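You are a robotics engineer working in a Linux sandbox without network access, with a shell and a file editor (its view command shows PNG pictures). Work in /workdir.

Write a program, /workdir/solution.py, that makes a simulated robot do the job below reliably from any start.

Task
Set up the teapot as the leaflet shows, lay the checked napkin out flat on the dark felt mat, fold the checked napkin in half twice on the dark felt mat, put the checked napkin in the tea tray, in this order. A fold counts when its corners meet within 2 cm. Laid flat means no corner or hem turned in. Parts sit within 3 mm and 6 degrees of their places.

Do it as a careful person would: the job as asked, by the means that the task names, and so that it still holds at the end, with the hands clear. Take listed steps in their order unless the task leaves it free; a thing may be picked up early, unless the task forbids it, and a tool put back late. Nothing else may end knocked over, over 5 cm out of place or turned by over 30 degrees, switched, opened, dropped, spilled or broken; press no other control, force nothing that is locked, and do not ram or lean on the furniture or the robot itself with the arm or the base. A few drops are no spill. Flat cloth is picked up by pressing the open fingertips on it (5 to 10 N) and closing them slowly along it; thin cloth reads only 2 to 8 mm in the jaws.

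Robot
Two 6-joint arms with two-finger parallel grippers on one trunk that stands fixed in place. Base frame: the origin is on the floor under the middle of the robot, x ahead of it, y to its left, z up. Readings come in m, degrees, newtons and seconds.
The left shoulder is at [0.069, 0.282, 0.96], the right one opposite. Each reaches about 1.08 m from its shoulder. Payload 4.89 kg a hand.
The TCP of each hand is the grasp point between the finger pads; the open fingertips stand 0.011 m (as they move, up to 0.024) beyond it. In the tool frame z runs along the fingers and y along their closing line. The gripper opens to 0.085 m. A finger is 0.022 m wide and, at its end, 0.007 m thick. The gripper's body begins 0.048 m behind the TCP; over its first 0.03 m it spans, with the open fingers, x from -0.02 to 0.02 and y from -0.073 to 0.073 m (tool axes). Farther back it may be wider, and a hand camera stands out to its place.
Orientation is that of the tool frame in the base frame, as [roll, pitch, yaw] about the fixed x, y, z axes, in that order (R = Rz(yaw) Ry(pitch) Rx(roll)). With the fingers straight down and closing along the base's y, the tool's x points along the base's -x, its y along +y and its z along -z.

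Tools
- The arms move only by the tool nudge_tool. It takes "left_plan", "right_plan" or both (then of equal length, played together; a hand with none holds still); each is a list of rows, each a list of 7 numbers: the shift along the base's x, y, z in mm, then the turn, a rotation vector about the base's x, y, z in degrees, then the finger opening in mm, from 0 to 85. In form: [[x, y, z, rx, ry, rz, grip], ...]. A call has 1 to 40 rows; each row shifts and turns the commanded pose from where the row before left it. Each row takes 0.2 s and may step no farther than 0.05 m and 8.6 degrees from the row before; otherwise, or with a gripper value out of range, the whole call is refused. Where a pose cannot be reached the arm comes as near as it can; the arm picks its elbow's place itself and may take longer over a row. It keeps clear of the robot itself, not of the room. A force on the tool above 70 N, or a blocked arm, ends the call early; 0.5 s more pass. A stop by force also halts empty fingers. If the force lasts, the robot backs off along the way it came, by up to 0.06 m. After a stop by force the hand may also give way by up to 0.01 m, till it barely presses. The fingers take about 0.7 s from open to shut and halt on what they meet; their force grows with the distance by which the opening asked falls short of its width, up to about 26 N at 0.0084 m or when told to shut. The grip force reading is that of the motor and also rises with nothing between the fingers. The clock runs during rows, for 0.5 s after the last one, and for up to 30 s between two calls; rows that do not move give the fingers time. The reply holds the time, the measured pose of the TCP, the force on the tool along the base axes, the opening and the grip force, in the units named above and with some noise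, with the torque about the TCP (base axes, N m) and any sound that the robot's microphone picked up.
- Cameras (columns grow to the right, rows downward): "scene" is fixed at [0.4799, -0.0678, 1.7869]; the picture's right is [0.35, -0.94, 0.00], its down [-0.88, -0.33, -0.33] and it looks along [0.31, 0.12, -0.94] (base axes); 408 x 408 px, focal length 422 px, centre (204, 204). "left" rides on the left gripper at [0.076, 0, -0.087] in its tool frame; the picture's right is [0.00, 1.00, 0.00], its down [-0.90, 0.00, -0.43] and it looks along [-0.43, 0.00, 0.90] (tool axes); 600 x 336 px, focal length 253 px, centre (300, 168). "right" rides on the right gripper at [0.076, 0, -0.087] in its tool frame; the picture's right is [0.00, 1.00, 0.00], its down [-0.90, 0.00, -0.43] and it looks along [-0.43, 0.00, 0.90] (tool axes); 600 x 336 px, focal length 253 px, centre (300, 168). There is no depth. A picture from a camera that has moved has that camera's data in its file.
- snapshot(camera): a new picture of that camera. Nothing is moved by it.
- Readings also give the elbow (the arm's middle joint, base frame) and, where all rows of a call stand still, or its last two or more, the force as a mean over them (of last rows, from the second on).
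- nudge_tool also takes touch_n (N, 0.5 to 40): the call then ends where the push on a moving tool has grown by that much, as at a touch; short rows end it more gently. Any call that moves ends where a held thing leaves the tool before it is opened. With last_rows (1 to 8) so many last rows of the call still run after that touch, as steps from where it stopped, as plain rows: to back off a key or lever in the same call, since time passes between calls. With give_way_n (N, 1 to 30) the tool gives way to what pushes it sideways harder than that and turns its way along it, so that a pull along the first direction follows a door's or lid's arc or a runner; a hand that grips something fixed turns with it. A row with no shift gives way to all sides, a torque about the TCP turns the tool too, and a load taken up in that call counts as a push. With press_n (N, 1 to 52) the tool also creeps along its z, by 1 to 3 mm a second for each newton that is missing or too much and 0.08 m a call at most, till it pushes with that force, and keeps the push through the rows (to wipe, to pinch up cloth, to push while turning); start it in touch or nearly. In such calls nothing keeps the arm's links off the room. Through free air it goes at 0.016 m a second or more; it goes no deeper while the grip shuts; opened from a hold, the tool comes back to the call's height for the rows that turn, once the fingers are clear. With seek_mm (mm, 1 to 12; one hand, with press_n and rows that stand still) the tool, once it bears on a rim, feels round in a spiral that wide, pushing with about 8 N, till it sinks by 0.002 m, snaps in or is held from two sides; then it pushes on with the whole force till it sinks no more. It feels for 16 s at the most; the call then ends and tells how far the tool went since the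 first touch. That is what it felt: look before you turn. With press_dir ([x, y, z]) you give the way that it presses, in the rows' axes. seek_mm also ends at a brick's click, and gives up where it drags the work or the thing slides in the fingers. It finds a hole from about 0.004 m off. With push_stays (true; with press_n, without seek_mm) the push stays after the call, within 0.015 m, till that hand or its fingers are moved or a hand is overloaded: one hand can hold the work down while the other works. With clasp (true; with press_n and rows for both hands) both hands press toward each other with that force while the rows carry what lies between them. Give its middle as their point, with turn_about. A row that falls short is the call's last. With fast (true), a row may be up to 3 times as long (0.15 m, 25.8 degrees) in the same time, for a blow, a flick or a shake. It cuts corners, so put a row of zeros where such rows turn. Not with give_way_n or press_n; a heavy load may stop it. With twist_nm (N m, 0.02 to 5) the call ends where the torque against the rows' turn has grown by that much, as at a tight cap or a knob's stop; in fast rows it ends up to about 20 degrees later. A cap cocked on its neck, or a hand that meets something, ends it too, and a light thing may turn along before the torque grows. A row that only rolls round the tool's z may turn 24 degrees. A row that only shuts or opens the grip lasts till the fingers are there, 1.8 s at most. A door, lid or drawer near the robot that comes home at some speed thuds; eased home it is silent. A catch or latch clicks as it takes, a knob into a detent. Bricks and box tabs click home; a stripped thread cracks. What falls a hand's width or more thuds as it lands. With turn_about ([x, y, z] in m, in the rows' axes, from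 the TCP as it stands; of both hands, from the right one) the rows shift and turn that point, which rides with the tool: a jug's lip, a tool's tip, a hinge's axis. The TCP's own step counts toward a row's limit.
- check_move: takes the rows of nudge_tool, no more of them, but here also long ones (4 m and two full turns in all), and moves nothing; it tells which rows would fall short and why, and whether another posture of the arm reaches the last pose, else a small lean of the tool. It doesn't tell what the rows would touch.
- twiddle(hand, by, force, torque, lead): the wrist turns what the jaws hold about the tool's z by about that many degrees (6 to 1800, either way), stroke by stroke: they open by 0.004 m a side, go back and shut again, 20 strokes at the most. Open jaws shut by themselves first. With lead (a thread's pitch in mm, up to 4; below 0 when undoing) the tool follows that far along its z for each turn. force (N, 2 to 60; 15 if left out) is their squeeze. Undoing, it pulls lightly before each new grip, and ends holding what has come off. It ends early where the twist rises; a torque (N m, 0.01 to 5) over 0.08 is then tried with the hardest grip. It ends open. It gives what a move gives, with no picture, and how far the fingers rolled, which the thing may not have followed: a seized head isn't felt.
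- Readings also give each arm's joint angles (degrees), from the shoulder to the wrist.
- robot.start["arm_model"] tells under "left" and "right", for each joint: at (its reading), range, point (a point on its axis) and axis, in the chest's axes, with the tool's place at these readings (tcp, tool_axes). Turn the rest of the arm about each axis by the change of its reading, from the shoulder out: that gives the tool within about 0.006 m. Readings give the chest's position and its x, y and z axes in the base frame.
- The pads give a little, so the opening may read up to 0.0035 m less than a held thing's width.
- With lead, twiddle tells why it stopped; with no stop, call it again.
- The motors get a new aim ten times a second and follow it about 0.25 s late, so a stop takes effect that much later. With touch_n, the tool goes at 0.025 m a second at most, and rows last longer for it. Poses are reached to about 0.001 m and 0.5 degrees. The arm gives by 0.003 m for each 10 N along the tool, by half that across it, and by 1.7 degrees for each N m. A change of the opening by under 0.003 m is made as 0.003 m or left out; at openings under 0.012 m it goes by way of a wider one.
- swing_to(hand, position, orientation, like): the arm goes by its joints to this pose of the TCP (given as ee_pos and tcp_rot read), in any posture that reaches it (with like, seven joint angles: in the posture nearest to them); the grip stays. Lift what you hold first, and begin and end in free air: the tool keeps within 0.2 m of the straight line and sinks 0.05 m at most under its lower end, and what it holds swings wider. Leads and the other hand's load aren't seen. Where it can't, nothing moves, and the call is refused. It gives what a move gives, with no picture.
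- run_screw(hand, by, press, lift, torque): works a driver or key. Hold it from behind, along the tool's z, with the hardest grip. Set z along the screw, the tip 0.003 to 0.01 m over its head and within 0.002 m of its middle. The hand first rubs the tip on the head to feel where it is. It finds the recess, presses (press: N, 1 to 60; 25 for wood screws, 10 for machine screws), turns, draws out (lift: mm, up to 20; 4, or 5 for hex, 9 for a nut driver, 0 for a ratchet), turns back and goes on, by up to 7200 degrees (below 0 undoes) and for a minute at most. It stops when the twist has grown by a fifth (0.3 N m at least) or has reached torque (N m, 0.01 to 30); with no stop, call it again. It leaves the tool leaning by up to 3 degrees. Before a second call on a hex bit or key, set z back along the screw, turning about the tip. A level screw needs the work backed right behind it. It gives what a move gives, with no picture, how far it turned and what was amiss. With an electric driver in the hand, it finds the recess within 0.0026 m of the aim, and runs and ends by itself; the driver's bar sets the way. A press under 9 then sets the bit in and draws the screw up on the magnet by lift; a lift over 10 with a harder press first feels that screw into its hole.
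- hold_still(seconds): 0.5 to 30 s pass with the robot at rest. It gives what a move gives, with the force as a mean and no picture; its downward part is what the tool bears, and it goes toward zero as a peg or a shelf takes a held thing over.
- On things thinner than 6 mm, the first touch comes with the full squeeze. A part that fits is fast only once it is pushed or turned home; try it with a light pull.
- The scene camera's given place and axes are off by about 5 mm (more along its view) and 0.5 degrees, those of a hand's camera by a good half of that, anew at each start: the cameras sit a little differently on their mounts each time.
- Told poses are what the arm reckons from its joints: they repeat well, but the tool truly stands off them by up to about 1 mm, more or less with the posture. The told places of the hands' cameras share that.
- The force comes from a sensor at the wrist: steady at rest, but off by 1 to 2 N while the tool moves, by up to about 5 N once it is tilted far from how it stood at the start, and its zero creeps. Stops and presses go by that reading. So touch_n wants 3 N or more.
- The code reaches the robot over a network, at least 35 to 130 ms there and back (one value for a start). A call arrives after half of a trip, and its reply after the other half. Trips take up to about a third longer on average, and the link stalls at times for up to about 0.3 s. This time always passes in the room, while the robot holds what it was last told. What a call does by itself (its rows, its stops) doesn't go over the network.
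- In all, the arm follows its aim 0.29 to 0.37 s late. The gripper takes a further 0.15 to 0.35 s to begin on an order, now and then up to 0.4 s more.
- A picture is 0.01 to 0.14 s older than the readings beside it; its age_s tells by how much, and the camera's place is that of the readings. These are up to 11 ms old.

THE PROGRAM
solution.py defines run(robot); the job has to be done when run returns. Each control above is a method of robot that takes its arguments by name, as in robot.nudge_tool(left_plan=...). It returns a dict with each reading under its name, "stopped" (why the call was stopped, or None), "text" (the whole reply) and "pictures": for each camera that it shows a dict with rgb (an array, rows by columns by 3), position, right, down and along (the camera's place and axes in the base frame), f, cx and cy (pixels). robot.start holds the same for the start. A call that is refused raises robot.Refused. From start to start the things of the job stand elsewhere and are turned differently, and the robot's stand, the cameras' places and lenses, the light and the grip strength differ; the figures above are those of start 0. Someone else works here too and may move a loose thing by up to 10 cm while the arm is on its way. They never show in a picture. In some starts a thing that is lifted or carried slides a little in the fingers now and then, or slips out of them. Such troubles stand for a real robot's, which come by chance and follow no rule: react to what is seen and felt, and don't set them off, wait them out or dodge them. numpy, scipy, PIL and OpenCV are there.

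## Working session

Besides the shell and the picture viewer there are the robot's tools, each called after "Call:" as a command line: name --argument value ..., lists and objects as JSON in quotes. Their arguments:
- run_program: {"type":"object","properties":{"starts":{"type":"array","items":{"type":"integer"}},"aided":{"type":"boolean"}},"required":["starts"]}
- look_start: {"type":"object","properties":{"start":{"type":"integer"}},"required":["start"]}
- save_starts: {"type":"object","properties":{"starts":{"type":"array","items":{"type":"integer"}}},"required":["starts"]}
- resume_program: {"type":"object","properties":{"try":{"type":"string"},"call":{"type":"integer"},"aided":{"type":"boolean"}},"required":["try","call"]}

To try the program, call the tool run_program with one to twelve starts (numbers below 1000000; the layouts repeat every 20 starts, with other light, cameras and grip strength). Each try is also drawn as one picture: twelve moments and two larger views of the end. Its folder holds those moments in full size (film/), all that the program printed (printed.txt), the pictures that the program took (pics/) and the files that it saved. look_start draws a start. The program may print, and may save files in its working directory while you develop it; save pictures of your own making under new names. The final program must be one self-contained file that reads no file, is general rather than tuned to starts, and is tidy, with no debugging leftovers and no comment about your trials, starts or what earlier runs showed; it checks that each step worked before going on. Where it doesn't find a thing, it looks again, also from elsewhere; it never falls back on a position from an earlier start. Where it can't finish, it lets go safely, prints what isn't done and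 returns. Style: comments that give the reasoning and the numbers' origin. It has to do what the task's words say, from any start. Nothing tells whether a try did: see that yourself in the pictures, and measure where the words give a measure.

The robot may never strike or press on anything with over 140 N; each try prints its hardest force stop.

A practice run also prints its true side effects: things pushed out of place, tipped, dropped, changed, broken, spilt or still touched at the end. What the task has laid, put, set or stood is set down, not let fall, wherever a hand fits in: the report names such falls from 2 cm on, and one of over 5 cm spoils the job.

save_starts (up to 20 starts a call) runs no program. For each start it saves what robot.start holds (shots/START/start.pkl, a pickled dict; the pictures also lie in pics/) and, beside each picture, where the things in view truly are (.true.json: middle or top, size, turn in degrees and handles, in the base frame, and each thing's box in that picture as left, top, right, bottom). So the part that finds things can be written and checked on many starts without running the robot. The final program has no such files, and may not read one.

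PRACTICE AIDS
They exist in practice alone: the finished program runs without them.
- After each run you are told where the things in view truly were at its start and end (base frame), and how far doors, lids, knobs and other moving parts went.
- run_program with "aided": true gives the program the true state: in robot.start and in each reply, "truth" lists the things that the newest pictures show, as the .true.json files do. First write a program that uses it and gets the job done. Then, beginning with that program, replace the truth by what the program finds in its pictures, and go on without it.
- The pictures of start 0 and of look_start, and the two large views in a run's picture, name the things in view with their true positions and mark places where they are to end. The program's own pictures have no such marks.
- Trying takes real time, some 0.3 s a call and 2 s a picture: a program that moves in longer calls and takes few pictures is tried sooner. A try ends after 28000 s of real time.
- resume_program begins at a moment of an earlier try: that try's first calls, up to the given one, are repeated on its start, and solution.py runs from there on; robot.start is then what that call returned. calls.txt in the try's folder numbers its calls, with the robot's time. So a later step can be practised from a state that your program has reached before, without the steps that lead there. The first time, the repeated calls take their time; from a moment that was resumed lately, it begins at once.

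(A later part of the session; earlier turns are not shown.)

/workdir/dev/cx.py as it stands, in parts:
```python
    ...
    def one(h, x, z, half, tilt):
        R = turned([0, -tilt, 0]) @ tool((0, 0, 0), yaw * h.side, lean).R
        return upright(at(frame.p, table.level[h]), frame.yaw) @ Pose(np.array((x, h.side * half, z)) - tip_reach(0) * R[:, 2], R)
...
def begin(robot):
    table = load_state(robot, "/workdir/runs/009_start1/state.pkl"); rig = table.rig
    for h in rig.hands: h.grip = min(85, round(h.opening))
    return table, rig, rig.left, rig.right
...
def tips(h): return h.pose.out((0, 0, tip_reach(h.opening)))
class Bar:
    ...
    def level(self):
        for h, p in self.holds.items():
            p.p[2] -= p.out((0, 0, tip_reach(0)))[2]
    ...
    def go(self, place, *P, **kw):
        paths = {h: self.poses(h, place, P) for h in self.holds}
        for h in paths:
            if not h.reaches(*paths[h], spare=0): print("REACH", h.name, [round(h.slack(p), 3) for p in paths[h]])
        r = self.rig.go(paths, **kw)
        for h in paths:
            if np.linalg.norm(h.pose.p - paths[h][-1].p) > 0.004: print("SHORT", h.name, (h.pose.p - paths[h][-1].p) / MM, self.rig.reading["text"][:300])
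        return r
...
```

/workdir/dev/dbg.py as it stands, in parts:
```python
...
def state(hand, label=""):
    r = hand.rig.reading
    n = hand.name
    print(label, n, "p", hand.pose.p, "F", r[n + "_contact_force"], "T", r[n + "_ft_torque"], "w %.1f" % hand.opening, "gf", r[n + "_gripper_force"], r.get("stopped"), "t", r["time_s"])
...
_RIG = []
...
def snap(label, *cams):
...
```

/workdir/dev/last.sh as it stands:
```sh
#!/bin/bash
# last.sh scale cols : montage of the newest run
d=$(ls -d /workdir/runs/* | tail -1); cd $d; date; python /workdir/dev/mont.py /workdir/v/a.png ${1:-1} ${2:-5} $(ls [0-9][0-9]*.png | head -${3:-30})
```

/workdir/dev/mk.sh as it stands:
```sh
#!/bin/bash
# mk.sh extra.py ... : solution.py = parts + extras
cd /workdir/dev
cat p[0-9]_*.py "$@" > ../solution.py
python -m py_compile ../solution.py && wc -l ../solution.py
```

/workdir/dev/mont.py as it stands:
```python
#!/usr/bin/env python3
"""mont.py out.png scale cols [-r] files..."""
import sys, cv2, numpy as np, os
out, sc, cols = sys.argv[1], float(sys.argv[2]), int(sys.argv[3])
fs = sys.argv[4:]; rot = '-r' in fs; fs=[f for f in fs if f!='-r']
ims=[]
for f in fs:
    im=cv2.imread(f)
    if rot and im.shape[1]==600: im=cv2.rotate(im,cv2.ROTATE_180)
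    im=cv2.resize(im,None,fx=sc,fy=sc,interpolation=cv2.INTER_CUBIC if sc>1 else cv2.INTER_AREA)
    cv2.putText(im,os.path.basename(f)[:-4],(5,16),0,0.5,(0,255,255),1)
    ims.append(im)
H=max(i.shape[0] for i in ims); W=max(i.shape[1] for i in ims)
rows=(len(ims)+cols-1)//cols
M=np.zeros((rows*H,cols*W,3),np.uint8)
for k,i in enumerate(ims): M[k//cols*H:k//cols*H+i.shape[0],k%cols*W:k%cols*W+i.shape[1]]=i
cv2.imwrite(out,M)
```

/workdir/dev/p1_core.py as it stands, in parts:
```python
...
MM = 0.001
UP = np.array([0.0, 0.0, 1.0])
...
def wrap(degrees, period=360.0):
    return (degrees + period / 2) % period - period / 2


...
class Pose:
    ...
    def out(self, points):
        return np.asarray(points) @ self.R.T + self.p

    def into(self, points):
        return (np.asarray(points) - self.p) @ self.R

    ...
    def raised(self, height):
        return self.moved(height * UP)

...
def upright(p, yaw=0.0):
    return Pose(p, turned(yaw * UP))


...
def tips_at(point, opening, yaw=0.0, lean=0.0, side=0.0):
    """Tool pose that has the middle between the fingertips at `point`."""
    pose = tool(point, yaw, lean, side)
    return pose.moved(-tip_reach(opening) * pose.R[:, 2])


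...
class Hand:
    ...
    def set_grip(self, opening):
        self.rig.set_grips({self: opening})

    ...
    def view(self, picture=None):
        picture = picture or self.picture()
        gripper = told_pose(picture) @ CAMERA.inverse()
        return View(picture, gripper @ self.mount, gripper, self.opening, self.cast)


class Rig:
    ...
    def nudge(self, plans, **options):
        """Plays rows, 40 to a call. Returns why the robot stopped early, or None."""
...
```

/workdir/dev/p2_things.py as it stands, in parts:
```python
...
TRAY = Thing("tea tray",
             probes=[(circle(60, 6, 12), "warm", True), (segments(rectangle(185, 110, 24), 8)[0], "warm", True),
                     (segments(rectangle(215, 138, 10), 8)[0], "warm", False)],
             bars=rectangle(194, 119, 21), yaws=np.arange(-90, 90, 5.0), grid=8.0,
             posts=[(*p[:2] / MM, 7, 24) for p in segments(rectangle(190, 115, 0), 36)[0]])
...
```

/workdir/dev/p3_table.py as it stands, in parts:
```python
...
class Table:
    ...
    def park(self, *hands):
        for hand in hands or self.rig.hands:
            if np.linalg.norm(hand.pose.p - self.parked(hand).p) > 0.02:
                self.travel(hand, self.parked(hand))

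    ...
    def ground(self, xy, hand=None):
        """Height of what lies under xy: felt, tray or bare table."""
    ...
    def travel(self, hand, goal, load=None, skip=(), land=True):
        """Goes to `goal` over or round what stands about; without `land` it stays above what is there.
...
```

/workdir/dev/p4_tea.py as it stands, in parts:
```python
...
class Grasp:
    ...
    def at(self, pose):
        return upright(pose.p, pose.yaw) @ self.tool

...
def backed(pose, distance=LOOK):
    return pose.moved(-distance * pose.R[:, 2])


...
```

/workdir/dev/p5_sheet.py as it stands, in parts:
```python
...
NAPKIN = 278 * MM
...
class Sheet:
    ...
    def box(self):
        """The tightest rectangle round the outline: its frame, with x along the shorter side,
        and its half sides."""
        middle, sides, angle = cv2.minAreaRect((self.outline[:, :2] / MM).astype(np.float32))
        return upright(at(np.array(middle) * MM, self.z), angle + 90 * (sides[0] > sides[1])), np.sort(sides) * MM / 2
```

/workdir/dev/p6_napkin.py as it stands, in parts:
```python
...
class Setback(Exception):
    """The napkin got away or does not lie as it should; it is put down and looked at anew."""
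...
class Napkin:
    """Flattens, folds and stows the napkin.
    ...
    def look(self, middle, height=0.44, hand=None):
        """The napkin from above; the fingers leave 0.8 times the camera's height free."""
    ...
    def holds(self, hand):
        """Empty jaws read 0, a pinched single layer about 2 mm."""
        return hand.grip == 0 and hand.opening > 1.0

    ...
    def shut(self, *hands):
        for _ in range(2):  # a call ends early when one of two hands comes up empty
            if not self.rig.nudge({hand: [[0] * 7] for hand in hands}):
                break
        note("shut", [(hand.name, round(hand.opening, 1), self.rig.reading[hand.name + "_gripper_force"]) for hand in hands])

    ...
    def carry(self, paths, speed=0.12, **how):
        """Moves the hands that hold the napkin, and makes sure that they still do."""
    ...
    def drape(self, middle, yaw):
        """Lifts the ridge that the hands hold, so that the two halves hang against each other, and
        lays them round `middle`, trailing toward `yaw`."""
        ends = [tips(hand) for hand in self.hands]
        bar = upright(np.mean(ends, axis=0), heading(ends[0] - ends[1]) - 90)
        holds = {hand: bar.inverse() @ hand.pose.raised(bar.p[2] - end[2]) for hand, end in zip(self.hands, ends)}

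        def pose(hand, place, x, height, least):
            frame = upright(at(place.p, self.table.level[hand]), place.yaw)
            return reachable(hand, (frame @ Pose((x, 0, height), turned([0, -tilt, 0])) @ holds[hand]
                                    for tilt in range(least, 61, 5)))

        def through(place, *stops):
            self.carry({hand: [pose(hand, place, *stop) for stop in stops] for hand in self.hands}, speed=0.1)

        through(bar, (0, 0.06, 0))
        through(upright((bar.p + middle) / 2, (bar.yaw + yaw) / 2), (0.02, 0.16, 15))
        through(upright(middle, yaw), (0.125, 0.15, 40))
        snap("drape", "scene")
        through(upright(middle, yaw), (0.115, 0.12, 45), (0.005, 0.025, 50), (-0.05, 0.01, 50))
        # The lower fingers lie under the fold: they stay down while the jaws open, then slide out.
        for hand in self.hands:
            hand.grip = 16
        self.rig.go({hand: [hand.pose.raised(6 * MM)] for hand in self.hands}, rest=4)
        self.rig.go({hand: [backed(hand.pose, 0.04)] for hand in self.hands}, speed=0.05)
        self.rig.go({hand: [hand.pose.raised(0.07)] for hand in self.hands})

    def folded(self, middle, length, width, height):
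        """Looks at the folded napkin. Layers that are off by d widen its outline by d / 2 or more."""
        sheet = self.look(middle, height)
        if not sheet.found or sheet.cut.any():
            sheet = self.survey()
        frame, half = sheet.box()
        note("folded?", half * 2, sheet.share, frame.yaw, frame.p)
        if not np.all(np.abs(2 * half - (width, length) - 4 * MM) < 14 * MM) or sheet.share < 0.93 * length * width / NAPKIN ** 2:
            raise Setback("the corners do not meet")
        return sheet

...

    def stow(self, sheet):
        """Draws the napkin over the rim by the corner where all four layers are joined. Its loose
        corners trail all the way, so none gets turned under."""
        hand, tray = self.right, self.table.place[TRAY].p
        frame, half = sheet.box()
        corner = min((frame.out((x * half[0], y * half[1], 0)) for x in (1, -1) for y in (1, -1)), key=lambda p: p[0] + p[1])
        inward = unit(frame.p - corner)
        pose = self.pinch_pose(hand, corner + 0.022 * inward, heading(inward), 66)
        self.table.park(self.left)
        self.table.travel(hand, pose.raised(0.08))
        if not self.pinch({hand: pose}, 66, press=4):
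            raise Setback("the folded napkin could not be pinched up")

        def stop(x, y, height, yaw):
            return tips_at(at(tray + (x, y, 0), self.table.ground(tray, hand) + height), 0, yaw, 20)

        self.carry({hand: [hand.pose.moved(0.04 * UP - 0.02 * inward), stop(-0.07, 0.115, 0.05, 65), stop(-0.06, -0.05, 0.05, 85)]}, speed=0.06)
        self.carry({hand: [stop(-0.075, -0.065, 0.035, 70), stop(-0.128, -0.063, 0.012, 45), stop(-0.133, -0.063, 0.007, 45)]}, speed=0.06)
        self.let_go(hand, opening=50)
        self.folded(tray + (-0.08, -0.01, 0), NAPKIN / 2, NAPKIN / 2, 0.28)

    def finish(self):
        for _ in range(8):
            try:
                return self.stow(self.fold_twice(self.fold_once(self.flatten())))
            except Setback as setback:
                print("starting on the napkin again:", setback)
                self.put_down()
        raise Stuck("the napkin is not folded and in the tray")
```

View /workdir/v/a.png

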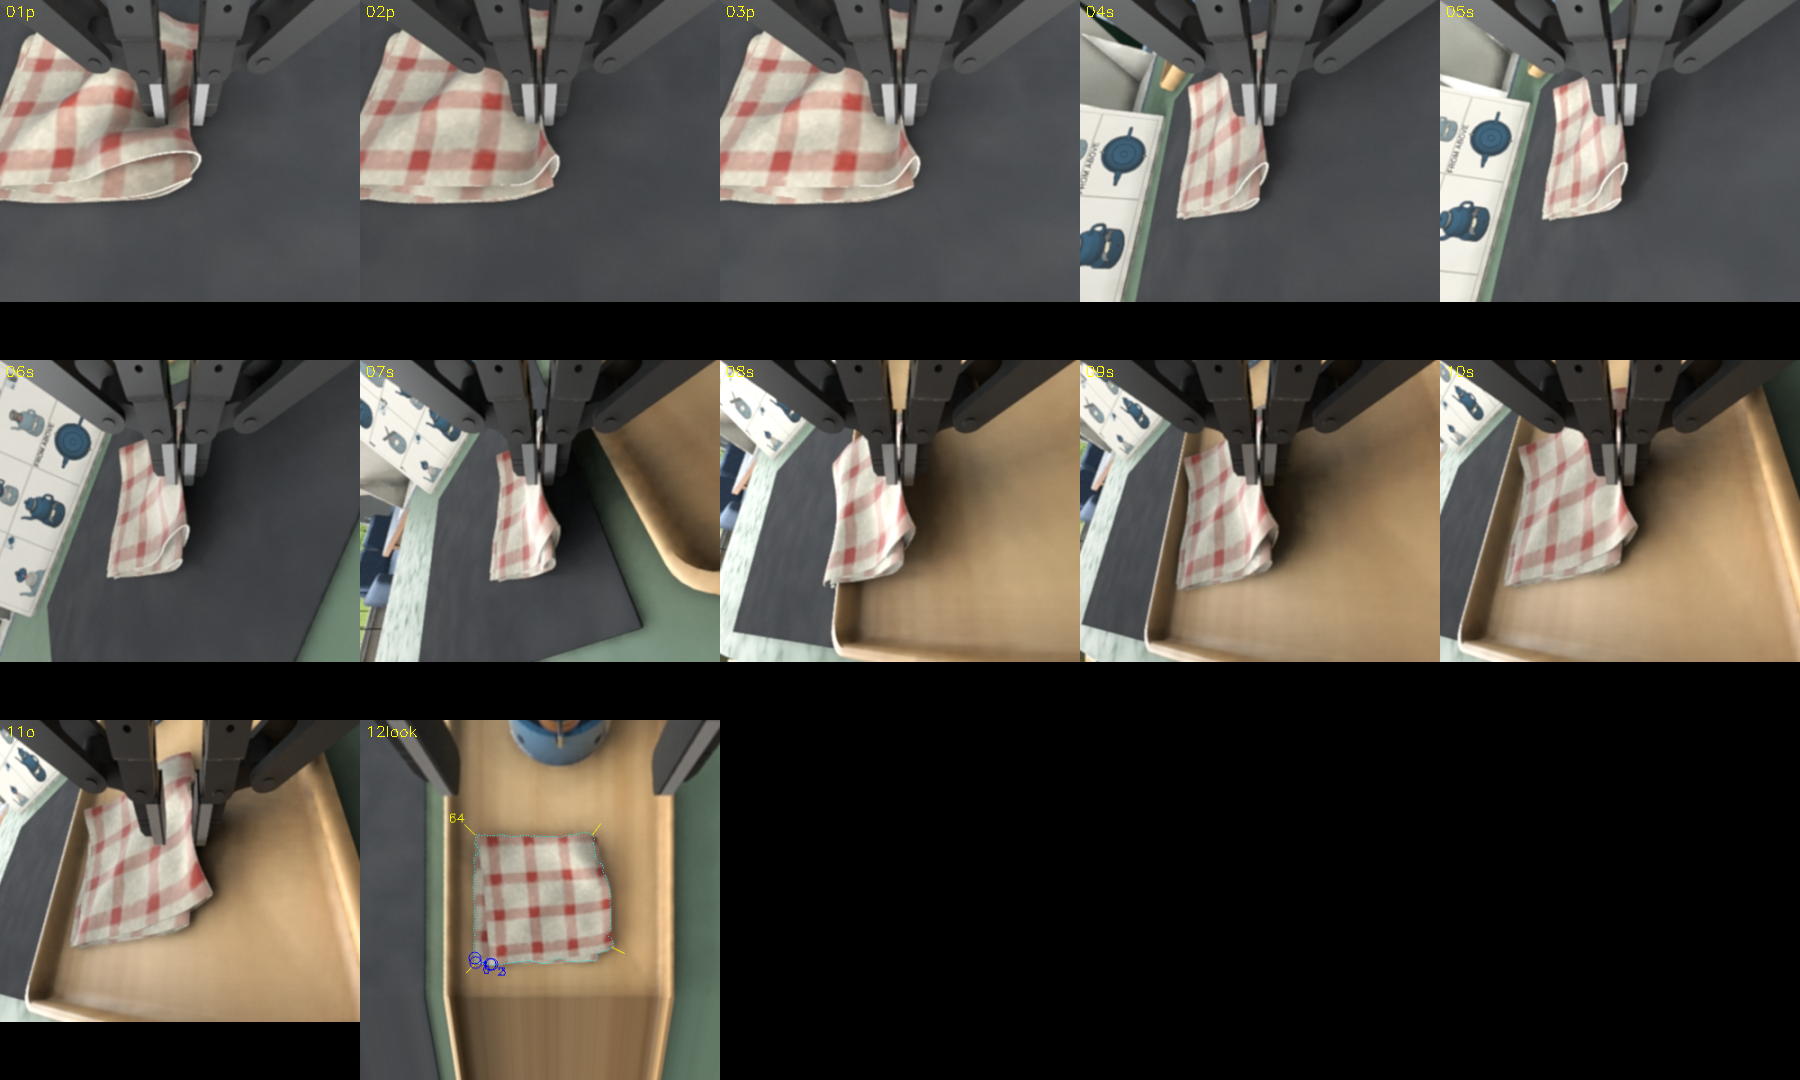

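```bash
cd /workdir/dev; cat > c41.py <<'EOF'
def nip(n, sheet, aside=0.02, before=6, behind=16, close=10, tilt=8, up=1.0, pull_tilt=40):
    table, rig, hand = n.table, n.rig, n.right
    frame, half = sheet.box()
    frame = upright(frame.p, wrap(frame.yaw, 90))
    x, y, _ = frame.into(sheet.outline).T
    edge = x[np.abs(y - aside) < 0.012].min()
    span = before + behind
    point = frame.out((edge + (span / 2 - before) * MM, aside, 0))
    pose = tips_at(at(point, table.level[hand] + (span / 2 + 7) * MM * np.sin(np.radians(tilt))), span, frame.yaw - 90, 0, tilt)
    print("edge", frame.out((edge, aside, 0)))
    table.park(n.left)
    hand.set_grip(span)
    table.travel(hand, pose.raised(0.05))
    rig.go({hand: [pose.raised(4 * MM)]}, speed=0.08, rest=1)
    rig.nudge({hand: [[0] * 6 + [span]] * 6}, press_n=3, press_dir=[0, 0, -1])
    snap("t", "right"); state(hand); print("off", (hand.pose.p - pose.p) / MM)
    d = frame.R[:, 0]
    shift = close - (span / 2 - before)
    k = (span - 13) / span
    rig.nudge({hand: [[0, 0, up, 0, 0, 0, span], [*(shift * k * d + UP * 0.6), 0, 0, 0, 13], [0] * 6 + [13]]})
    snap("p", "right"); state(hand)
    rig.nudge({hand: [[*(shift * (1 - k) * d + UP * 1.0), 0, 0, 0, 0], [0] * 7]}); hand.grip = 0; n.shut(hand)
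    snap("p", "right"); state(hand)
    p0 = tips(hand)
    def stop(p, height, yaw, side):
        return tips_at(at(p, table.level[hand] + height), 0, frame.yaw + yaw - 90, 0, side)
    for p in (stop(p0 + (-0.012, 0, 0), 0.009, 0, pull_tilt), stop(p0 + (-0.035, -0.01, 0), 0.016, 8, pull_tilt)):
        n.carry({hand: [p]}, speed=0.06); snap("s", "right")
def run(robot):
    table, rig, L, R = begin(robot)
    n = Napkin(table); _RIG[:] = [None, rig]
    try:
        sheet = n.sheet(R.view(), n.mat.p, 0.35, R)
        nip(n, sheet)
    except (Stuck, Setback) as e:
        print("STUCK", e)
EOF
./mk.sh dbg.py cx.py c41.py
```

```text
2039 ../solution.py
```

Call:
resume_program --try "049_start1" --call 335 --aided true

```text
start 1: the program ran to its end; ended at 612 s after 13 calls; force stops 0; side effects: none; picture: runs/062_start1/film.png
truly, at the start (base frame, m): tealight glass middle [0.716, -0.19, 0.749], turned 104.0 degrees; tealight middle [0.701, -0.1, 0.751], turned 128.0 degrees; warmer cross middle [0.724, 0.044, 0.75], turned -48.0 degrees; teapot middle [0.907, 0.044, 0.781], turned 112.0 degrees; tea infuser middle [0.791, -0.19, 0.773], turned -86.0 degrees; teapot lid middle [0.853, -0.113, 0.759], turned 176.0 degrees; checked napkin middle [0.797, 0.299, 0.758], its own corners [[0.742, 0.395, 0.757], [0.775, 0.283, 0.741], [0.828, 0.185, 0.741], [0.843, 0.395, 0.741]], 33% lying open; dark felt mat top [0.828, -0.03, 0.743], turned 180.0 degrees; tea tray top [0.843, -0.36, 0.746], turned 180.0 degrees; tea tray middle [0.843, -0.36, 0.752], turned -90.0 degrees
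truly, at the end (base frame, m): tealight glass middle [0.97, -0.36, 0.758], turned 74.0 degrees; warmer cross middle [0.97, -0.361, 0.789], turned -90.0 degrees; teapot middle [0.97, -0.358, 0.834], turned -90.0 degrees; tea infuser middle [0.971, -0.359, 0.852], turned -100.0 degrees; teapot lid middle [0.972, -0.359, 0.891], turned 159.0 degrees; checked napkin middle [0.835, -0.073, 0.746], its own corners [[0.905, -0.007, 0.744], [0.906, -0.014, 0.745], [0.898, -0.012, 0.748], [0.896, -0.009, 0.744]], 27% lying open; dark felt mat top [0.828, -0.03, 0.743], turned 180.0 degrees; tea tray top [0.843, -0.36, 0.746], turned 180.0 degrees; tea tray middle [0.843, -0.36, 0.752], turned -90.0 degrees; tea warmer middle [0.971, -0.36, 0.768], turned -90.0 degrees; tea set leaflet middle [1.158, 0.004, 0.873], turned -95.0 degrees
edge [ 0.7624 -0.0546  0.7435]
01t t 606.7 open 0.27 K [[906, -7, 744], [906, -14, 745], [901, -13, 747], [896, -9, 744]] tips [[420, 450, 986], [767, -55, 745]] w [15.7, 22.1]
 right p [ 0.7639 -0.0545  0.7693] F [0.2, -0.6, 3.1] T [0.06, 0.13, 0.02] w 22.1 gf 0.1 None t 606.7
off [-0.1455  0.1307  1.5281]
02p t 608.1 open 0.27 K [[905, -7, 744], [906, -14, 745], [898, -12, 747], [896, -9, 744]] tips [[420, 450, 986], [769, -55, 746]] w [15.7, 13.2]
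 right p [ 0.7659 -0.0553  0.7694] F [0.3, 0.0, 1.1] T [0.03, 0.08, 0.03] w 13.2 gf 0.9 None t 608.1
shut [('right', 0.0, 16.6)]
03p t 610.2 open 0.27 K [[905, -7, 744], [906, -14, 745], [898, -12, 748], [896, -9, 744]] tips [[420, 450, 986], [772, -55, 747]] w [15.7, 0.0]
 right p [ 0.7688 -0.0548  0.7709] F [0.3, -0.4, 0.3] T [0.07, 0.06, 0.03] w 0.0 gf 16.6 None t 610.2
lost None [15.699999999999998, 0.0]
STUCK the napkin slipped
```

```bash
/workdir/dev/last.sh 0.9 5 20
```

```text
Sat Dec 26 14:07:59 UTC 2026
```

View /workdir/v/a.png

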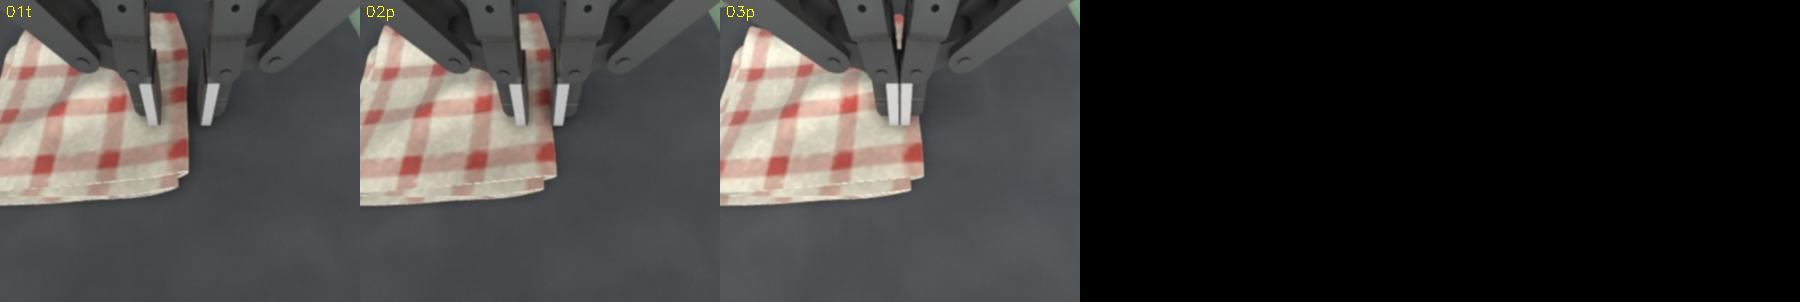

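```bash
cd /workdir/dev; sed -i 's/        nip(n, sheet)/        nip(n, sheet, before=6, behind=26, close=15, tilt=11, up=0.3)/; s/UP \* 0.6/UP * 0.0/; s/UP \* 1.0/UP * 0.3/' c41.py; ./mk.sh dbg.py cx.py c41.py
```

```text
2039 ../solution.py
```

Call:
resume_program --try "049_start1" --call 335 --aided true

```text
start 1: the program ran to its end; ended at 615 s after 16 calls; force stops 0; side effects: wj napkin is still touched; picture: runs/063_start1/film.png
truly, at the start (base frame, m): tealight glass middle [0.716, -0.19, 0.749], turned 104.0 degrees; tealight middle [0.701, -0.1, 0.751], turned 128.0 degrees; warmer cross middle [0.724, 0.044, 0.75], turned -48.0 degrees; teapot middle [0.907, 0.044, 0.781], turned 112.0 degrees; tea infuser middle [0.791, -0.19, 0.773], turned -86.0 degrees; teapot lid middle [0.853, -0.113, 0.759], turned 176.0 degrees; checked napkin middle [0.797, 0.299, 0.758], its own corners [[0.742, 0.395, 0.757], [0.775, 0.283, 0.741], [0.828, 0.185, 0.741], [0.843, 0.395, 0.741]], 33% lying open; dark felt mat top [0.828, -0.03, 0.743], turned 180.0 degrees; tea tray top [0.843, -0.36, 0.746], turned 180.0 degrees; tea tray middle [0.843, -0.36, 0.752], turned -90.0 degrees
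truly, at the end (base frame, m): tealight glass middle [0.97, -0.36, 0.758], turned 74.0 degrees; warmer cross middle [0.97, -0.361, 0.789], turned -90.0 degrees; teapot middle [0.97, -0.358, 0.834], turned -90.0 degrees; tea infuser middle [0.971, -0.359, 0.852], turned -100.0 degrees; teapot lid middle [0.972, -0.359, 0.891], turned 159.0 degrees; checked napkin middle [0.802, -0.073, 0.747], its own corners [[0.858, 0.003, 0.745], [0.86, -0.003, 0.745], [0.856, -0.003, 0.749], [0.855, -0.001, 0.744]], 26% lying open; dark felt mat top [0.828, -0.03, 0.743], turned 180.0 degrees; tea tray top [0.843, -0.36, 0.746], turned 180.0 degrees; tea tray middle [0.843, -0.36, 0.752], turned -90.0 degrees; tea warmer middle [0.971, -0.36, 0.768], turned -90.0 degrees; tea set leaflet middle [1.158, 0.004, 0.873], turned -95.0 degrees
edge [ 0.7624 -0.0546  0.7435]
01t t 606.7 open 0.27 K [[906, -7, 744], [906, -14, 745], [901, -14, 748], [896, -9, 744]] tips [[420, 450, 986], [772, -55, 747]] w [15.7, 31.9]
 right p [ 0.7679 -0.055   0.7704] F [0.8, 0.0, 3.6] T [-0.02, 0.19, 0.01] w 31.9 gf 0.1 None t 606.7
off [ 0.0128 -0.2268  1.3822]
02p t 608.7 open 0.27 K [[906, -7, 744], [907, -14, 745], [902, -14, 750], [896, -9, 744]] tips [[420, 450, 986], [775, -55, 746]] w [15.7, 13.2]
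 right p [ 0.7704 -0.0547  0.7696] F [0.9, 0.2, 1.7] T [-0.02, 0.19, 0.02] w 13.2 gf 0.2 None t 608.7
shut [('right', 2.5, 20.7)]
03p t 611.5 open 0.25 K [[900, -4, 744], [902, -10, 745], [898, -10, 749], [893, -7, 744]] tips [[420, 450, 986], [778, -55, 749]] w [15.7, 2.5]
 right p [ 0.7734 -0.0548  0.7724] F [1.8, -1.5, 5.7] T [0.06, 0.05, 0.02] w 2.5 gf 20.7 None t 611.5
04s t 613.5 open 0.26 K [[889, -2, 745], [891, -8, 745], [887, -7, 748], [887, -6, 744]] tips [[420, 450, 986], [766, -55, 748]] w [15.7, 2.5]
05s t 615.1 open 0.26 K [[858, 3, 745], [860, -3, 745], [856, -3, 749], [855, -1, 744]] tips [[420, 450, 986], [743, -65, 757]] w [15.7, 2.5]
```

```bash
/workdir/dev/last.sh 0.9 5 20
```

```text
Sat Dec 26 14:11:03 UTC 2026
```

View /workdir/v/a.png

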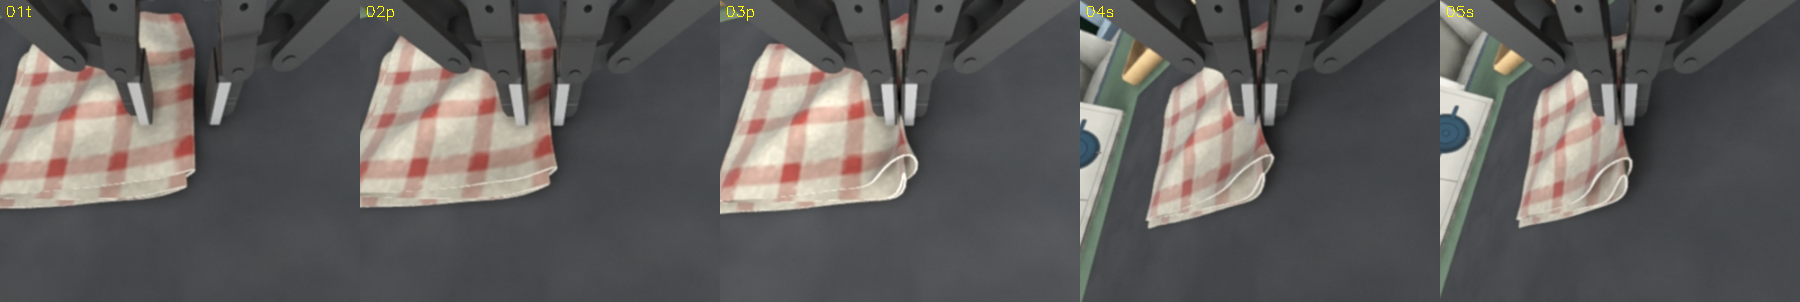

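```bash
cd /workdir/dev; python - <<'EOF'
import re
s = open('p6_napkin.py').read()
a = s.index("    def stow(self, sheet):"); b = s.index("    def finish(self):")
new = '''    def take_fold(self, sheet, depth):
        """Turns the fold's edge up between the jaws, which so hold all four layers as they lie.

        The near finger runs along the felt until it is `depth` mm past the edge. The far one stays
        6 mm up: if it bore on the fold, that would lie flat and pass under the near one.
        """
        hand, span, tilt = self.right, 32, 11
        frame = upright(sheet.box()[0].p, wrap(sheet.box()[0].yaw, 90))
        x, y, _ = frame.into(sheet.outline).T
        edge = x[np.abs(y - 0.02) < 0.012].min()  # toward the loose corners, where the layers can shift
        inset = span / 2 - 6
        point = at(frame.out((edge + inset * MM, 0.02, 0)), self.table.level[hand] + 4.5 * MM)
        pose = tips_at(point, span, frame.yaw - 90, 0, tilt)
        self.table.park(self.left)
        hand.set_grip(span)
        self.table.travel(hand, pose.raised(0.05))
        hand.go(pose.raised(4 * MM), speed=0.08, rest=1)
        self.rig.nudge({hand: [[0] * 6 + [span]] * 6}, press_n=3, press_dir=[0, 0, -1])
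        way = (depth - inset) * frame.R[:, 0]
        self.rig.nudge({hand: [[0, 0, 0.3, 0, 0, 0, span], [*0.6 * way, 0, 0, 0, 13], [0] * 6 + [13]]})
        snap("nip", "right")
        self.rig.nudge({hand: [[*0.4 * way + 0.3 * UP, 0, 0, 0, 0], [0] * 7]})
        hand.grip = 0
        self.shut(hand)
        snap("nip", "right")
        return self.holds(hand)

    def stow(self, sheet):
        """Draws the napkin round and over the tray's rim by its fold. The loose corners trail all
        the way, so none gets turned under."""
        hand, tray = self.right, self.table.place[TRAY].p
        for depth in 15, 18, 22:
            if self.take_fold(sheet, depth):
                break
            hand.go(hand.pose.raised(0.06), speed=0.08)
            sheet = self.folded(sheet.middle, NAPKIN / 2, NAPKIN / 2, 0.3)
        else:
            raise Setback("the folded napkin could not be taken up")
        start = tips(hand)

        def stop(origin, x, y, height, yaw):
            return tips_at(at(origin + (x, y, 0), self.table.ground(tray, hand) + height), 0, yaw - 90, 0, 40)

        self.carry({hand: [stop(start, -0.012, 0, 0.007, 0)]}, speed=0.06)
        self.carry({hand: [stop(start, -0.035, -0.01, 0.014, 8), stop(start, -0.055, -0.06, 0.02, 35),
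                           stop(tray, -0.105, 0.15, 0.04, 75)]}, speed=0.06)
        snap("stow", "right")
        self.carry({hand: [stop(tray, -0.09, 0.03, 0.035, 90), stop(tray, -0.085, -0.025, 0.025, 92),
                           stop(tray, -0.085, -0.052, 0.009, 92)]}, speed=0.06)
        self.slip_out(hand)
        self.folded(tray + (-0.07, 0, 0), NAPKIN / 2, NAPKIN / 2, 0.28)

'''
s = s[:a] + new + s[b:]
old = s[s.index("        # The lower fingers lie under the fold: they stay down"):s.index("    def folded(self")]
s = s.replace(old, '''        self.slip_out(*self.hands)

    def slip_out(self, *hands):
        """The lower fingers lie under the fold: they stay down while the jaws open, then slide out."""
        for hand in hands:
            hand.grip = 16
        self.rig.go({hand: [hand.pose.raised(6 * MM)] for hand in hands}, rest=4)
        self.rig.go({hand: [backed(hand.pose, 0.04)] for hand in hands}, speed=0.05)
        self.rig.go({hand: [hand.pose.raised(0.07)] for hand in hands})

''')
open('p6_napkin.py','w').write(s)
EOF
cat > c42.py <<'EOF'
def run(robot):
    table, rig, L, R = begin(robot)
    n = Napkin(table); _RIG[:] = [None, rig]
    try:
        n.stow(n.look(n.mat.p - (0, 0.04, 0), 0.3))
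    except (Stuck, Setback) as e:
        print("STUCK", e)
EOF
./mk.sh dbg.py cx.py c42.py; tail -8 ../runs/046_start1/calls.txt | cut -c1-150; tail -8 ../runs/046_start1/printed.txt | cut -c1-200
```

```text
2044 ../solution.py
362 618.7 s snapshot
363 620.4 s nudge_tool
364 622.1 s nudge_tool
365 623.2 s nudge_tool
366 627.2 s nudge_tool
367 631.1 s nudge_tool
368 632.3 s nudge_tool
369 632.3 s snapshot
edge left [5.5306 6.0557 6.5007]
05touch t 600.9 open 0.52 K [[747, 126, 750], [754, 127, 744], [965, -45, 751], [959, -40, 748]] tips [[852, 37, 748], [783, -52, 747]] w [48.4, 48.4]
shut [('right', 2.0, 20.7), ('left', 2.8, 20.9)]
07f2 t 608.7 open 0.46 K [[766, 119, 749], [767, 121, 744], [954, -32, 750], [948, -30, 749]] tips [[852, 36, 749], [783, -51, 748]] w [2.8, 2.0]
09drape t 615.0 open 0.1 K [[948, -14, 772], [971, -14, 767], [979, -15, 769], [974, -15, 781]] tips [[958, -15, 892], [958, -127, 892]] w [2.8, 2.0]
10drape t 618.6 open 0.27 K [[898, -14, 744], [905, -13, 750], [905, -18, 753], [898, -16, 751]] tips [[778, -15, 752], [778, -127, 752]] w [2.8, 2.0]
11look t 632.3 open 0.27 top 0.769 K [[898, -13, 744], [905, -12, 750], [905, -18, 753], [898, -15, 751]] near 7.0 all 12.0
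folded? [0.1446 0.1501] 0.258 85.012 [ 0.8298 -0.0768  0.7435]
```

Call:
resume_program --try "046_start1" --call 369 --aided true

```text
start 1: the program ran to its end; ended at 671 s after 23 calls; force stops 0; side effects: none; picture: runs/064_start1/film.png
truly, at the start (base frame, m): tealight glass middle [0.716, -0.19, 0.749], turned 104.0 degrees; tealight middle [0.701, -0.1, 0.751], turned 128.0 degrees; warmer cross middle [0.724, 0.044, 0.75], turned -48.0 degrees; teapot middle [0.907, 0.044, 0.781], turned 112.0 degrees; tea infuser middle [0.791, -0.19, 0.773], turned -86.0 degrees; teapot lid middle [0.853, -0.113, 0.759], turned 176.0 degrees; checked napkin middle [0.797, 0.299, 0.758], its own corners [[0.742, 0.395, 0.757], [0.775, 0.283, 0.741], [0.828, 0.185, 0.741], [0.843, 0.395, 0.741]], 33% lying open; dark felt mat top [0.828, -0.03, 0.743], turned 180.0 degrees; tea tray top [0.843, -0.36, 0.746], turned 180.0 degrees; tea tray middle [0.843, -0.36, 0.752], turned -90.0 degrees
truly, at the end (base frame, m): tealight glass middle [0.97, -0.36, 0.758], turned 75.0 degrees; tealight middle [0.97, -0.36, 0.764], turned 105.0 degrees; warmer cross middle [0.97, -0.361, 0.789], turned -90.0 degrees; teapot middle [0.97, -0.358, 0.834], turned -90.0 degrees; tea infuser middle [0.971, -0.359, 0.852], turned -100.0 degrees; teapot lid middle [0.972, -0.359, 0.891], turned 159.0 degrees; checked napkin middle [0.765, -0.34, 0.75], its own corners [[0.697, -0.288, 0.747], [0.695, -0.279, 0.752], [0.7, -0.276, 0.755], [0.697, -0.286, 0.751]], 26% lying open; dark felt mat top [0.828, -0.03, 0.743], turned 180.0 degrees; tea tray top [0.843, -0.36, 0.746], turned 180.0 degrees; tea tray middle [0.843, -0.36, 0.752], turned -90.0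 degrees; tea warmer middle [0.971, -0.36, 0.768], turned -90.0 degrees
01look t 635.4 open 0.27 top 0.769 K [[898, -13, 744], [905, -12, 750], [905, -18, 753], [898, -15, 751]] near 7.0 all 12.0
02nip t 646.8 open 0.27 K [[898, -13, 744], [905, -13, 751], [907, -19, 752], [900, -16, 751]] tips [[420, 449, 986], [771, -54, 746]] w [16.0, 11.5]
shut [('right', 5.6, 13.4)]
03nip t 649.5 open 0.26 K [[898, -13, 744], [905, -13, 751], [907, -19, 752], [900, -16, 751]] tips [[420, 450, 986], [773, -54, 750]] w [16.0, 5.6]
04stow t 656.5 open 0.24 K [[720, -83, 744], [719, -78, 751], [726, -76, 753], [723, -80, 751]] tips [[420, 450, 986], [736, -208, 783]] w [16.0, 2.0]
05look t 670.6 open 0.26 top 0.773 K [[697, -288, 747], [695, -279, 752], [700, -276, 755], [697, -286, 751]] near 7.0 all 15.0
folded? [0.1441 0.1475] 0.248 2.736 [ 0.7685 -0.3436  0.7465]
```

```bash
/workdir/dev/last.sh 0.9 5 20
```

```text
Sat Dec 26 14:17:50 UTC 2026
```

View /workdir/v/a.png

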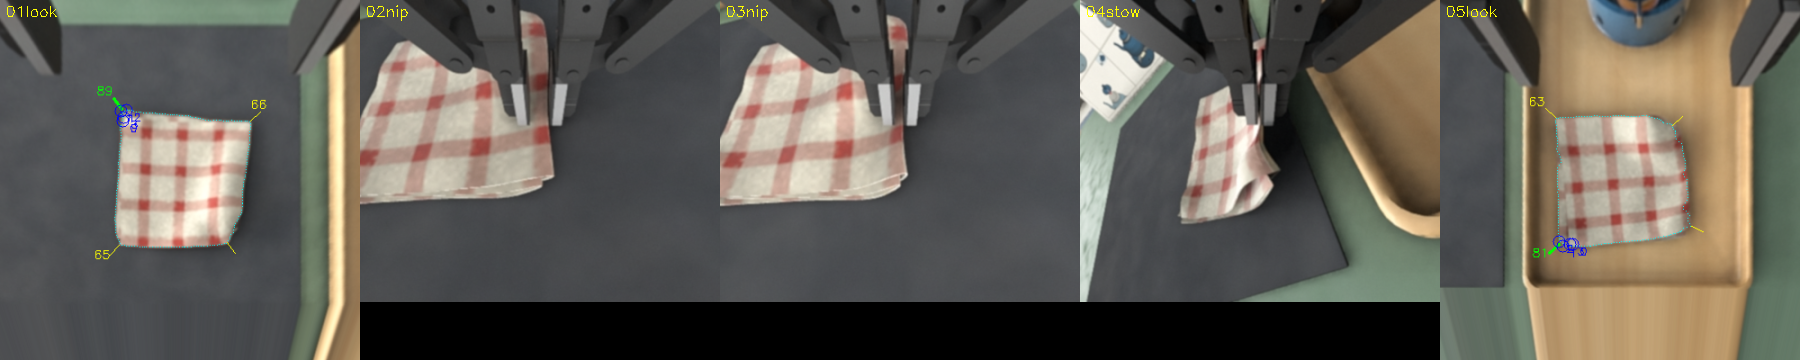

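```bash
cd /workdir/dev; cat p4_tea.py
```

```text
# ---------------------------------------------------------------- setting up the teapot

class Step:
    """One panel of the leaflet. Lengths in mm.

    on, seat: what the part goes on and how far above that its foot ends; entry: how far above
    the seat it first meets an edge; width: what the jaws read on it; tips: how far above its
    foot the lowest corner of the fingertips goes; lean: the most that the tool may lean at the
    seat; turns: the turns against the warmer that are right, if it is not round.
    """

    def __init__(self, on, seat, entry, width, tips, lean, turns=None):
        self.on, self.seat, self.entry, self.width = on, seat * MM, entry * MM, width
        self.tips, self.lean, self.turns = tips * MM, lean, turns


STEPS = {GLASS: Step(WARMER, seat=6, entry=3, width=46.8, tips=4.5, lean=20),
         TEALIGHT: Step(GLASS, seat=3, entry=10, width=38, tips=8, lean=20),
         CROSS: Step(WARMER, seat=35.5, entry=8.5, width=4, tips=3, lean=25, turns=(0, 90, 180, 270)),
         POT: Step(WARMER, seat=49.5, entry=0.5, width=6.5, tips=70.5, lean=15, turns=(-90,)),
         INFUSER: Step(POT, seat=25.5, entry=50.5, width=55, tips=49.5, lean=25),
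         LID: Step(INFUSER, seat=53, entry=7, width=17, tips=16.5, lean=25)}
PLAY = 16.0        # the jaws open this much wider than the part, mm
LOOK = 55 * MM     # a picture from this far back shows the whole part clear of the fingers
CARRY = 10 * MM    # how high things are carried where the way is free


class Grasp:
    """A way to take a part: the tool's pose in the part's frame."""

    def __init__(self, thing, pose, yaw, lean, side=0):
        step = STEPS[thing]
        self.thing, self.yaw, self.lean, self.side = thing, yaw, lean, side
        point = (step.tips + 11 * MM * abs(np.sin(np.radians(lean))) * (thing is not POT)) * UP
        if thing is CROSS:  # by one arm, clear of the two that cross it
            point = point - 22 * MM * toward(yaw) * (-1 if lean < 0 else 1)
        if thing is POT:  # the belly is wider than the jaws, so by the rim, one finger inside
            point = point + 26.3 * MM * side * toward(yaw + 90)
        level = upright(pose.p, pose.yaw)
        self.tool = level.inverse() @ tips_at(pose.p + point, step.width, yaw, lean)

    def at(self, pose):
        return upright(pose.p, pose.yaw) @ self.tool

    def again(self, pose, planned):
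        """The same grasp on the part as it was measured from close by."""
        turn = wrap(pose.yaw - planned.yaw, 90) if self.thing is CROSS else 0
        return Grasp(self.thing, pose, self.yaw + turn, self.lean, self.side)


def backed(pose, distance=LOOK):
    return pose.moved(-distance * pose.R[:, 2])


def outline_points(thing):
    """Points round a thing's foot, for carrying it clear of others."""
    return np.concatenate([circle(r / MM, 0, 12 if r > 15 * MM else 4) + (x, y, 0) for x, y, r, _ in thing.posts])


class TeaSet:
    """Builds the set up in the leaflet's order. Only the right arm reaches the warmer."""

    def __init__(self, table):
        self.table, self.rig, self.place = table, table.rig, table.place
        self.seated = [WARMER]

    def set_up(self):
        self.measure_warmer()
        for thing in PARTS:
            for _ in range(10):  # a part takes one move, or up to three with relays; the rest are second tries
                if self.move(*self.approach(thing)):
                    self.seated.append(thing)
                    break
            else:
                raise Stuck(f"the {thing.name} is not in its place")
        self.table.park()

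    def measure_warmer(self):
        hand = self.rig.right
        if WARMER not in self.place:
            raise Stuck("the warmer is not to be seen")
        rough = self.place[WARMER]
        for aside in (0, 25, -25):
            yaw = heading(rough.p - hand.base) + aside
            self.table.travel(hand, backed(tips_at(rough.p + 0.05 * UP - 0.02 * toward(yaw), OPEN, yaw, 10), 0.04))
            view = hand.view()
            found = self.table.measure(WARMER, view, rough.p, 0.03)
            if found:
                # The notches, found by trying them all round, say how the cross and the spout lie.
                points, tangents = segments(WARMER.bars, 3)
                turns = [upright(found.p, yaw) for yaw in np.arange(-45, 45, 1.0)]
                scores = [view.edge_strength(*view.normals(turn.out(points)[None], tangents @ turn.R.T), 0.7).mean()
                          for turn in turns]
                self.place[WARMER] = WARMER.fit(view, turns[int(np.argmax(scores))], (2, 2, 2, 0, 0, 1), reaches=(2, 1.5, 1.5))[0]
                note("warmer", self.place[WARMER].p, self.place[WARMER].yaw, np.sort(scores)[[-1, -8]])
                return
        raise Stuck("the warmer is not to be made out")

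    def seat(self, thing, turn=0.0):
        step = STEPS[thing]
        return upright(self.place[step.on].p + step.seat * UP, self.place[WARMER].yaw + turn)

    def sits(self, thing, pose):
        """Within 2 mm and 4 degrees, which leaves 1 mm and 2 degrees for the error of measuring.
        Heights are measured less well, but a part that has caught on an edge stands 3 mm higher or more."""
        seat, turns = self.seat(thing), STEPS[thing].turns
        askew = min(abs(wrap(pose.yaw - seat.yaw - turn)) for turn in turns) if turns else 0
        note("sits", thing.name, (pose.p - seat.p) / MM, askew, pose.tilt)
        return apart(pose.p, seat.p) < 2 * MM and -4 * MM < pose.p[2] - seat.p[2] < 2.5 * MM and max(askew, pose.tilt) < 4

    # -- planning

    def grasps(self, thing, hand, without=None):
        """The grasps that this hand reaches with room to spare, the best first."""
        pose = self.place[thing]
        step, azimuth = STEPS[thing], heading(pose.p - hand.base)
        yaws = wrap(pose.yaw + np.arange(0, 360, 90)) if thing is CROSS else wrap(azimuth + np.arange(-150, 151, 15))
        points = gripper_points(step.width + PLAY)
        skip = [thing, without] + [other for other in self.seated if other is not WARMER or thing not in (GLASS, TEALIGHT)]
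        posts, ground = self.table.posts(skip), self.table.ground(pose.p, hand)
        found = []
        for yaw, lean, side in itertools.product(yaws, range(0, 41, 5), (1, -1) if thing is POT else (0,)):
            # Leaning only serves the reach, so it is always away from the robot.
            lean *= 1 if abs(wrap(yaw - azimuth)) <= 90 else -1
            grasp = Grasp(thing, pose, yaw, lean, side)
            goal = grasp.at(pose)
            if hand.reaches(goal, goal.raised(0.02), backed(goal)) and abs(lean) <= (30 if thing is POT else 40):
                room = min(self.table.clearance(tool_pose.out(points), posts) for tool_pose in (goal, backed(goal, LOOK / 2)))
                if room > 3 * MM and goal.out(points[-27:])[:, 2].min() > ground + 10 * MM:
                    found.append((abs(lean) / 10 + abs(wrap(yaw - azimuth)) / 60 + 3 * ramp(room, 20 * MM, 0), grasp))
        return [grasp for _, grasp in sorted(found, key=lambda pair: pair[0])]

    def way_in(self, grasp):
        """The part's pose in its seat with which the right arm gets it there in this grasp, or None."""
        hand, thing = self.rig.right, grasp.thing
        step = STEPS[thing]
        if abs(grasp.lean) > step.lean:
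            return None
        turns = step.turns
        if turns is None:
            ahead = heading(self.seat(thing).p - hand.base) - yaw_and_swing(grasp.tool)[0] - self.place[WARMER].yaw
            turns = [ahead] if grasp.lean >= 0 else [ahead + 150, ahead - 150]
        for turn in turns:
            goal = grasp.at(self.seat(thing, turn))
            if hand.reaches(goal, goal.raised(step.entry + 0.01), goal.raised(0.035), spare=8 * MM):
                return self.seat(thing, turn)
        return None

    def relay(self, thing, wanted):
        """(hand, grasp, place): the shortest move of a part to a free place on the mat that `wanted` likes."""
        pose, posts, points = self.place[thing], self.table.posts([thing]), gripper_points(STEPS[thing].width + PLAY)
        options = [(hand, grasp) for hand in self.rig.hands for grasp in self.grasps(thing, hand)[:4]]
        steps = np.arange(-0.12, 0.121, 0.02)
        spots = [self.place[MAT].out((x, y, 0)) for x in steps for y in steps]
        for spot in sorted(spots, key=lambda spot: apart(spot, pose.p)) if options else ():
            for turn in (0, 45, -45) if thing is POT else (0,):
                goal = upright(spot, pose.yaw + turn)
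                if self.table.clearance(goal.out(outline_points(thing)), posts) < 20 * MM or not wanted(goal):
                    continue
                for hand, grasp in sorted(options, key=lambda option: abs(option[1].lean)):
                    goal = upright(at(spot, self.table.level[hand]), goal.yaw)
                    held = grasp.at(goal)
                    if hand.reaches(held, backed(held)) and self.table.clearance(held.out(points), posts) > 10 * MM:
                        return hand, grasp, goal
        return None

    def plan(self, thing):
        """The next move for this part: into its seat, else nearer, else a neighbour out of the way."""
        pose, right = self.place[thing], self.rig.right
        for grasp in self.grasps(thing, right):
            seat = self.way_in(grasp)
            if seat:
                return right, grasp, seat
        move = self.relay(thing, lambda goal: apart(goal.p, right.base) < 0.87 and apart(goal.p, pose.p) > 0.03)
        others = [other for other in PARTS if other is not thing and other in self.place and other not in self.seated]
        for other in sorted(others, key=lambda other: apart(self.place[other].p, pose.p))[:2]:
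            if move:
                break
            points = gripper_points(STEPS[thing].width + PLAY)
            needs = [grasp.at(pose).out(points) for hand in self.rig.hands for grasp in self.grasps(thing, hand, other)[:6]]
            move = self.relay(other, lambda goal: any(self.table.clearance(need, other.posts_at(goal)) > 15 * MM
                                                      for need in needs))
        if not move:
            raise Stuck(f"no hand gets at the {thing.name}")
        return move

    # -- doing

    def find_loose(self):
        """Finds the parts that are still to go in anew: someone may have moved them."""
        self.table.park()
        view = self.table.scene()
        for thing in PARTS:
            if thing not in self.seated and not self.on_warmer(thing) and not self.table.spot(thing, view):
                self.place.pop(thing, None)

    def on_warmer(self, thing):
        return thing in self.place and apart(self.place[thing].p, self.place[WARMER].p) < 0.04

    def approach(self, thing):
        """Plans the next move and brings the hand to where it sees the part lie as planned."""
        for attempt in range(8):
            if not self.on_warmer(thing) and (attempt == 0 or thing not in self.place):
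                self.find_loose()
            if thing not in self.place:
                self.table.search(thing)
            hand, grasp, goal = self.plan(thing)
            part, planned = grasp.thing, self.place[grasp.thing]
            self.table.park(*(other for other in self.rig.hands if other is not hand))
            hand.set_grip(STEPS[part].width + PLAY)
            self.table.travel(hand, backed(grasp.at(planned)))
            view = hand.view()
            if self.on_warmer(part):
                pose = self.table.refit(part, view, planned)
            else:
                pose = self.table.measure(part, view, planned.p, 0.025, self.table.ground(planned.p, hand))
            if pose is None:
                del self.place[part]
                self.place.pop(thing, None)
                continue
            self.place[part] = pose
            turn = wrap(pose.yaw - planned.yaw, 90 if part is CROSS else 360) * part.turns
            if apart(pose.p, planned.p) < 10 * MM and abs(turn) < 10:
                return hand, grasp.again(pose, planned), goal
        raise Stuck(f"the {thing.name} is not to be found")

    def holds(self, hand, thing):
        """The pads give by up to 3.5 mm; empty jaws go on to 9 mm under the width, or shut."""
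        width = STEPS[thing].width
        return max(width - 5, 1.5) < hand.opening < width + 4

    def let_go(self, hand, thing):
        hand.set_grip(STEPS[thing].width + 12)
        hand.go(backed(hand.pose, 0.02), speed=0.05)
        hand.go(backed(hand.pose, LOOK - 0.02), speed=0.1, rest=1)

    def in_hand(self, hand, thing, held):
        """The part's pose in the tool frame; it shifts as the jaws close and may slide later."""
        view = hand.view()
        pose = self.table.refit(thing, view, view.gripper @ held)
        return held if pose is None else view.gripper.inverse() @ pose

    def move(self, hand, grasp, goal):
        """Takes a part and puts it at `goal`. Tells whether it then sits in its seat."""
        thing, step = grasp.thing, STEPS[grasp.thing]
        into_seat = apart(goal.p, self.place[WARMER].p) < 0.02
        start = grasp.at(self.place[thing])
        hand.go(backed(start, 0.02), speed=0.1)
        hand.settle(backed(start, 0.02), within=0.5 * MM)
        if not hand.go(start, touch_n=5):
            hand.set_grip(step.width - 9)  # 9 mm short gives the full squeeze
        note("take", thing.name, hand.name, grasp.yaw, grasp.lean, hand.opening, self.rig.reading["stopped"])
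        if not self.holds(hand, thing):
            self.let_go(hand, thing)
            return False

        # A steep grip on the pot's rim does not last, so on the mat the pot only skims the felt.
        lift = 3 * MM if thing is POT and not into_seat else CARRY
        hand.go(start.raised(lift), speed=0.04, rest=1)
        held = self.in_hand(hand, thing, grasp.tool.inverse())
        over = grasp.at(goal).raised(lift)
        self.table.travel(hand, over, held.out(outline_points(thing)), skip=[thing], land=not into_seat)
        if self.holds(hand, thing):
            if into_seat:
                self.insert(hand, thing, held, goal)
            else:
                hand.go(over.raised(-lift - 3 * MM), speed=0.01, touch_n=4)
        arrived = self.holds(hand, thing)
        last = hand.pose @ held
        self.let_go(hand, thing)
        if arrived and not into_seat:
            self.place[thing] = upright(last.p, last.yaw)
            return False
        pose = self.table.refit(thing, hand.view(), goal) if apart(last.p, goal.p) < 0.03 else None
        if pose is None:
            del self.place[thing]
            return False
        self.place[thing] = pose
        return into_seat and self.sits(thing, pose)

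    def insert(self, hand, thing, held, seat):
        """Lowers the held part into its seat; where it meets an edge it tries a little to each side."""
        step = STEPS[thing]
        for aside in np.array([(0, 0), (0, 0), (1, 0), (-1, 0), (0, 1), (0, -1)]) * 1.3 * MM:
            held = self.in_hand(hand, thing, held)
            goal = seat.moved(at(aside, 0)) @ held.inverse()
            above = goal.raised(step.entry + 3 * MM)
            hand.go(above.raised(max(0, hand.pose.p[2] - above.p[2])), above, speed=0.06)
            hand.settle(above)
            hand.go(goal.raised(-2.5 * MM), speed=0.01, touch_n=4)
            gap = hand.pose.p[2] - goal.p[2]
            note("insert", thing.name, "gap", gap / MM, "tilt", (hand.pose @ held).tilt, "slack", hand.slack(above))
            # The fingers meet the glass's rim 2 mm before the tealight is down.
            if gap < (4.5 if thing is TEALIGHT else 2.0) * MM or not self.holds(hand, thing):
                return
            hand.go(above, speed=0.03, rest=1)
        hand.go(goal, speed=0.01, touch_n=4)
```

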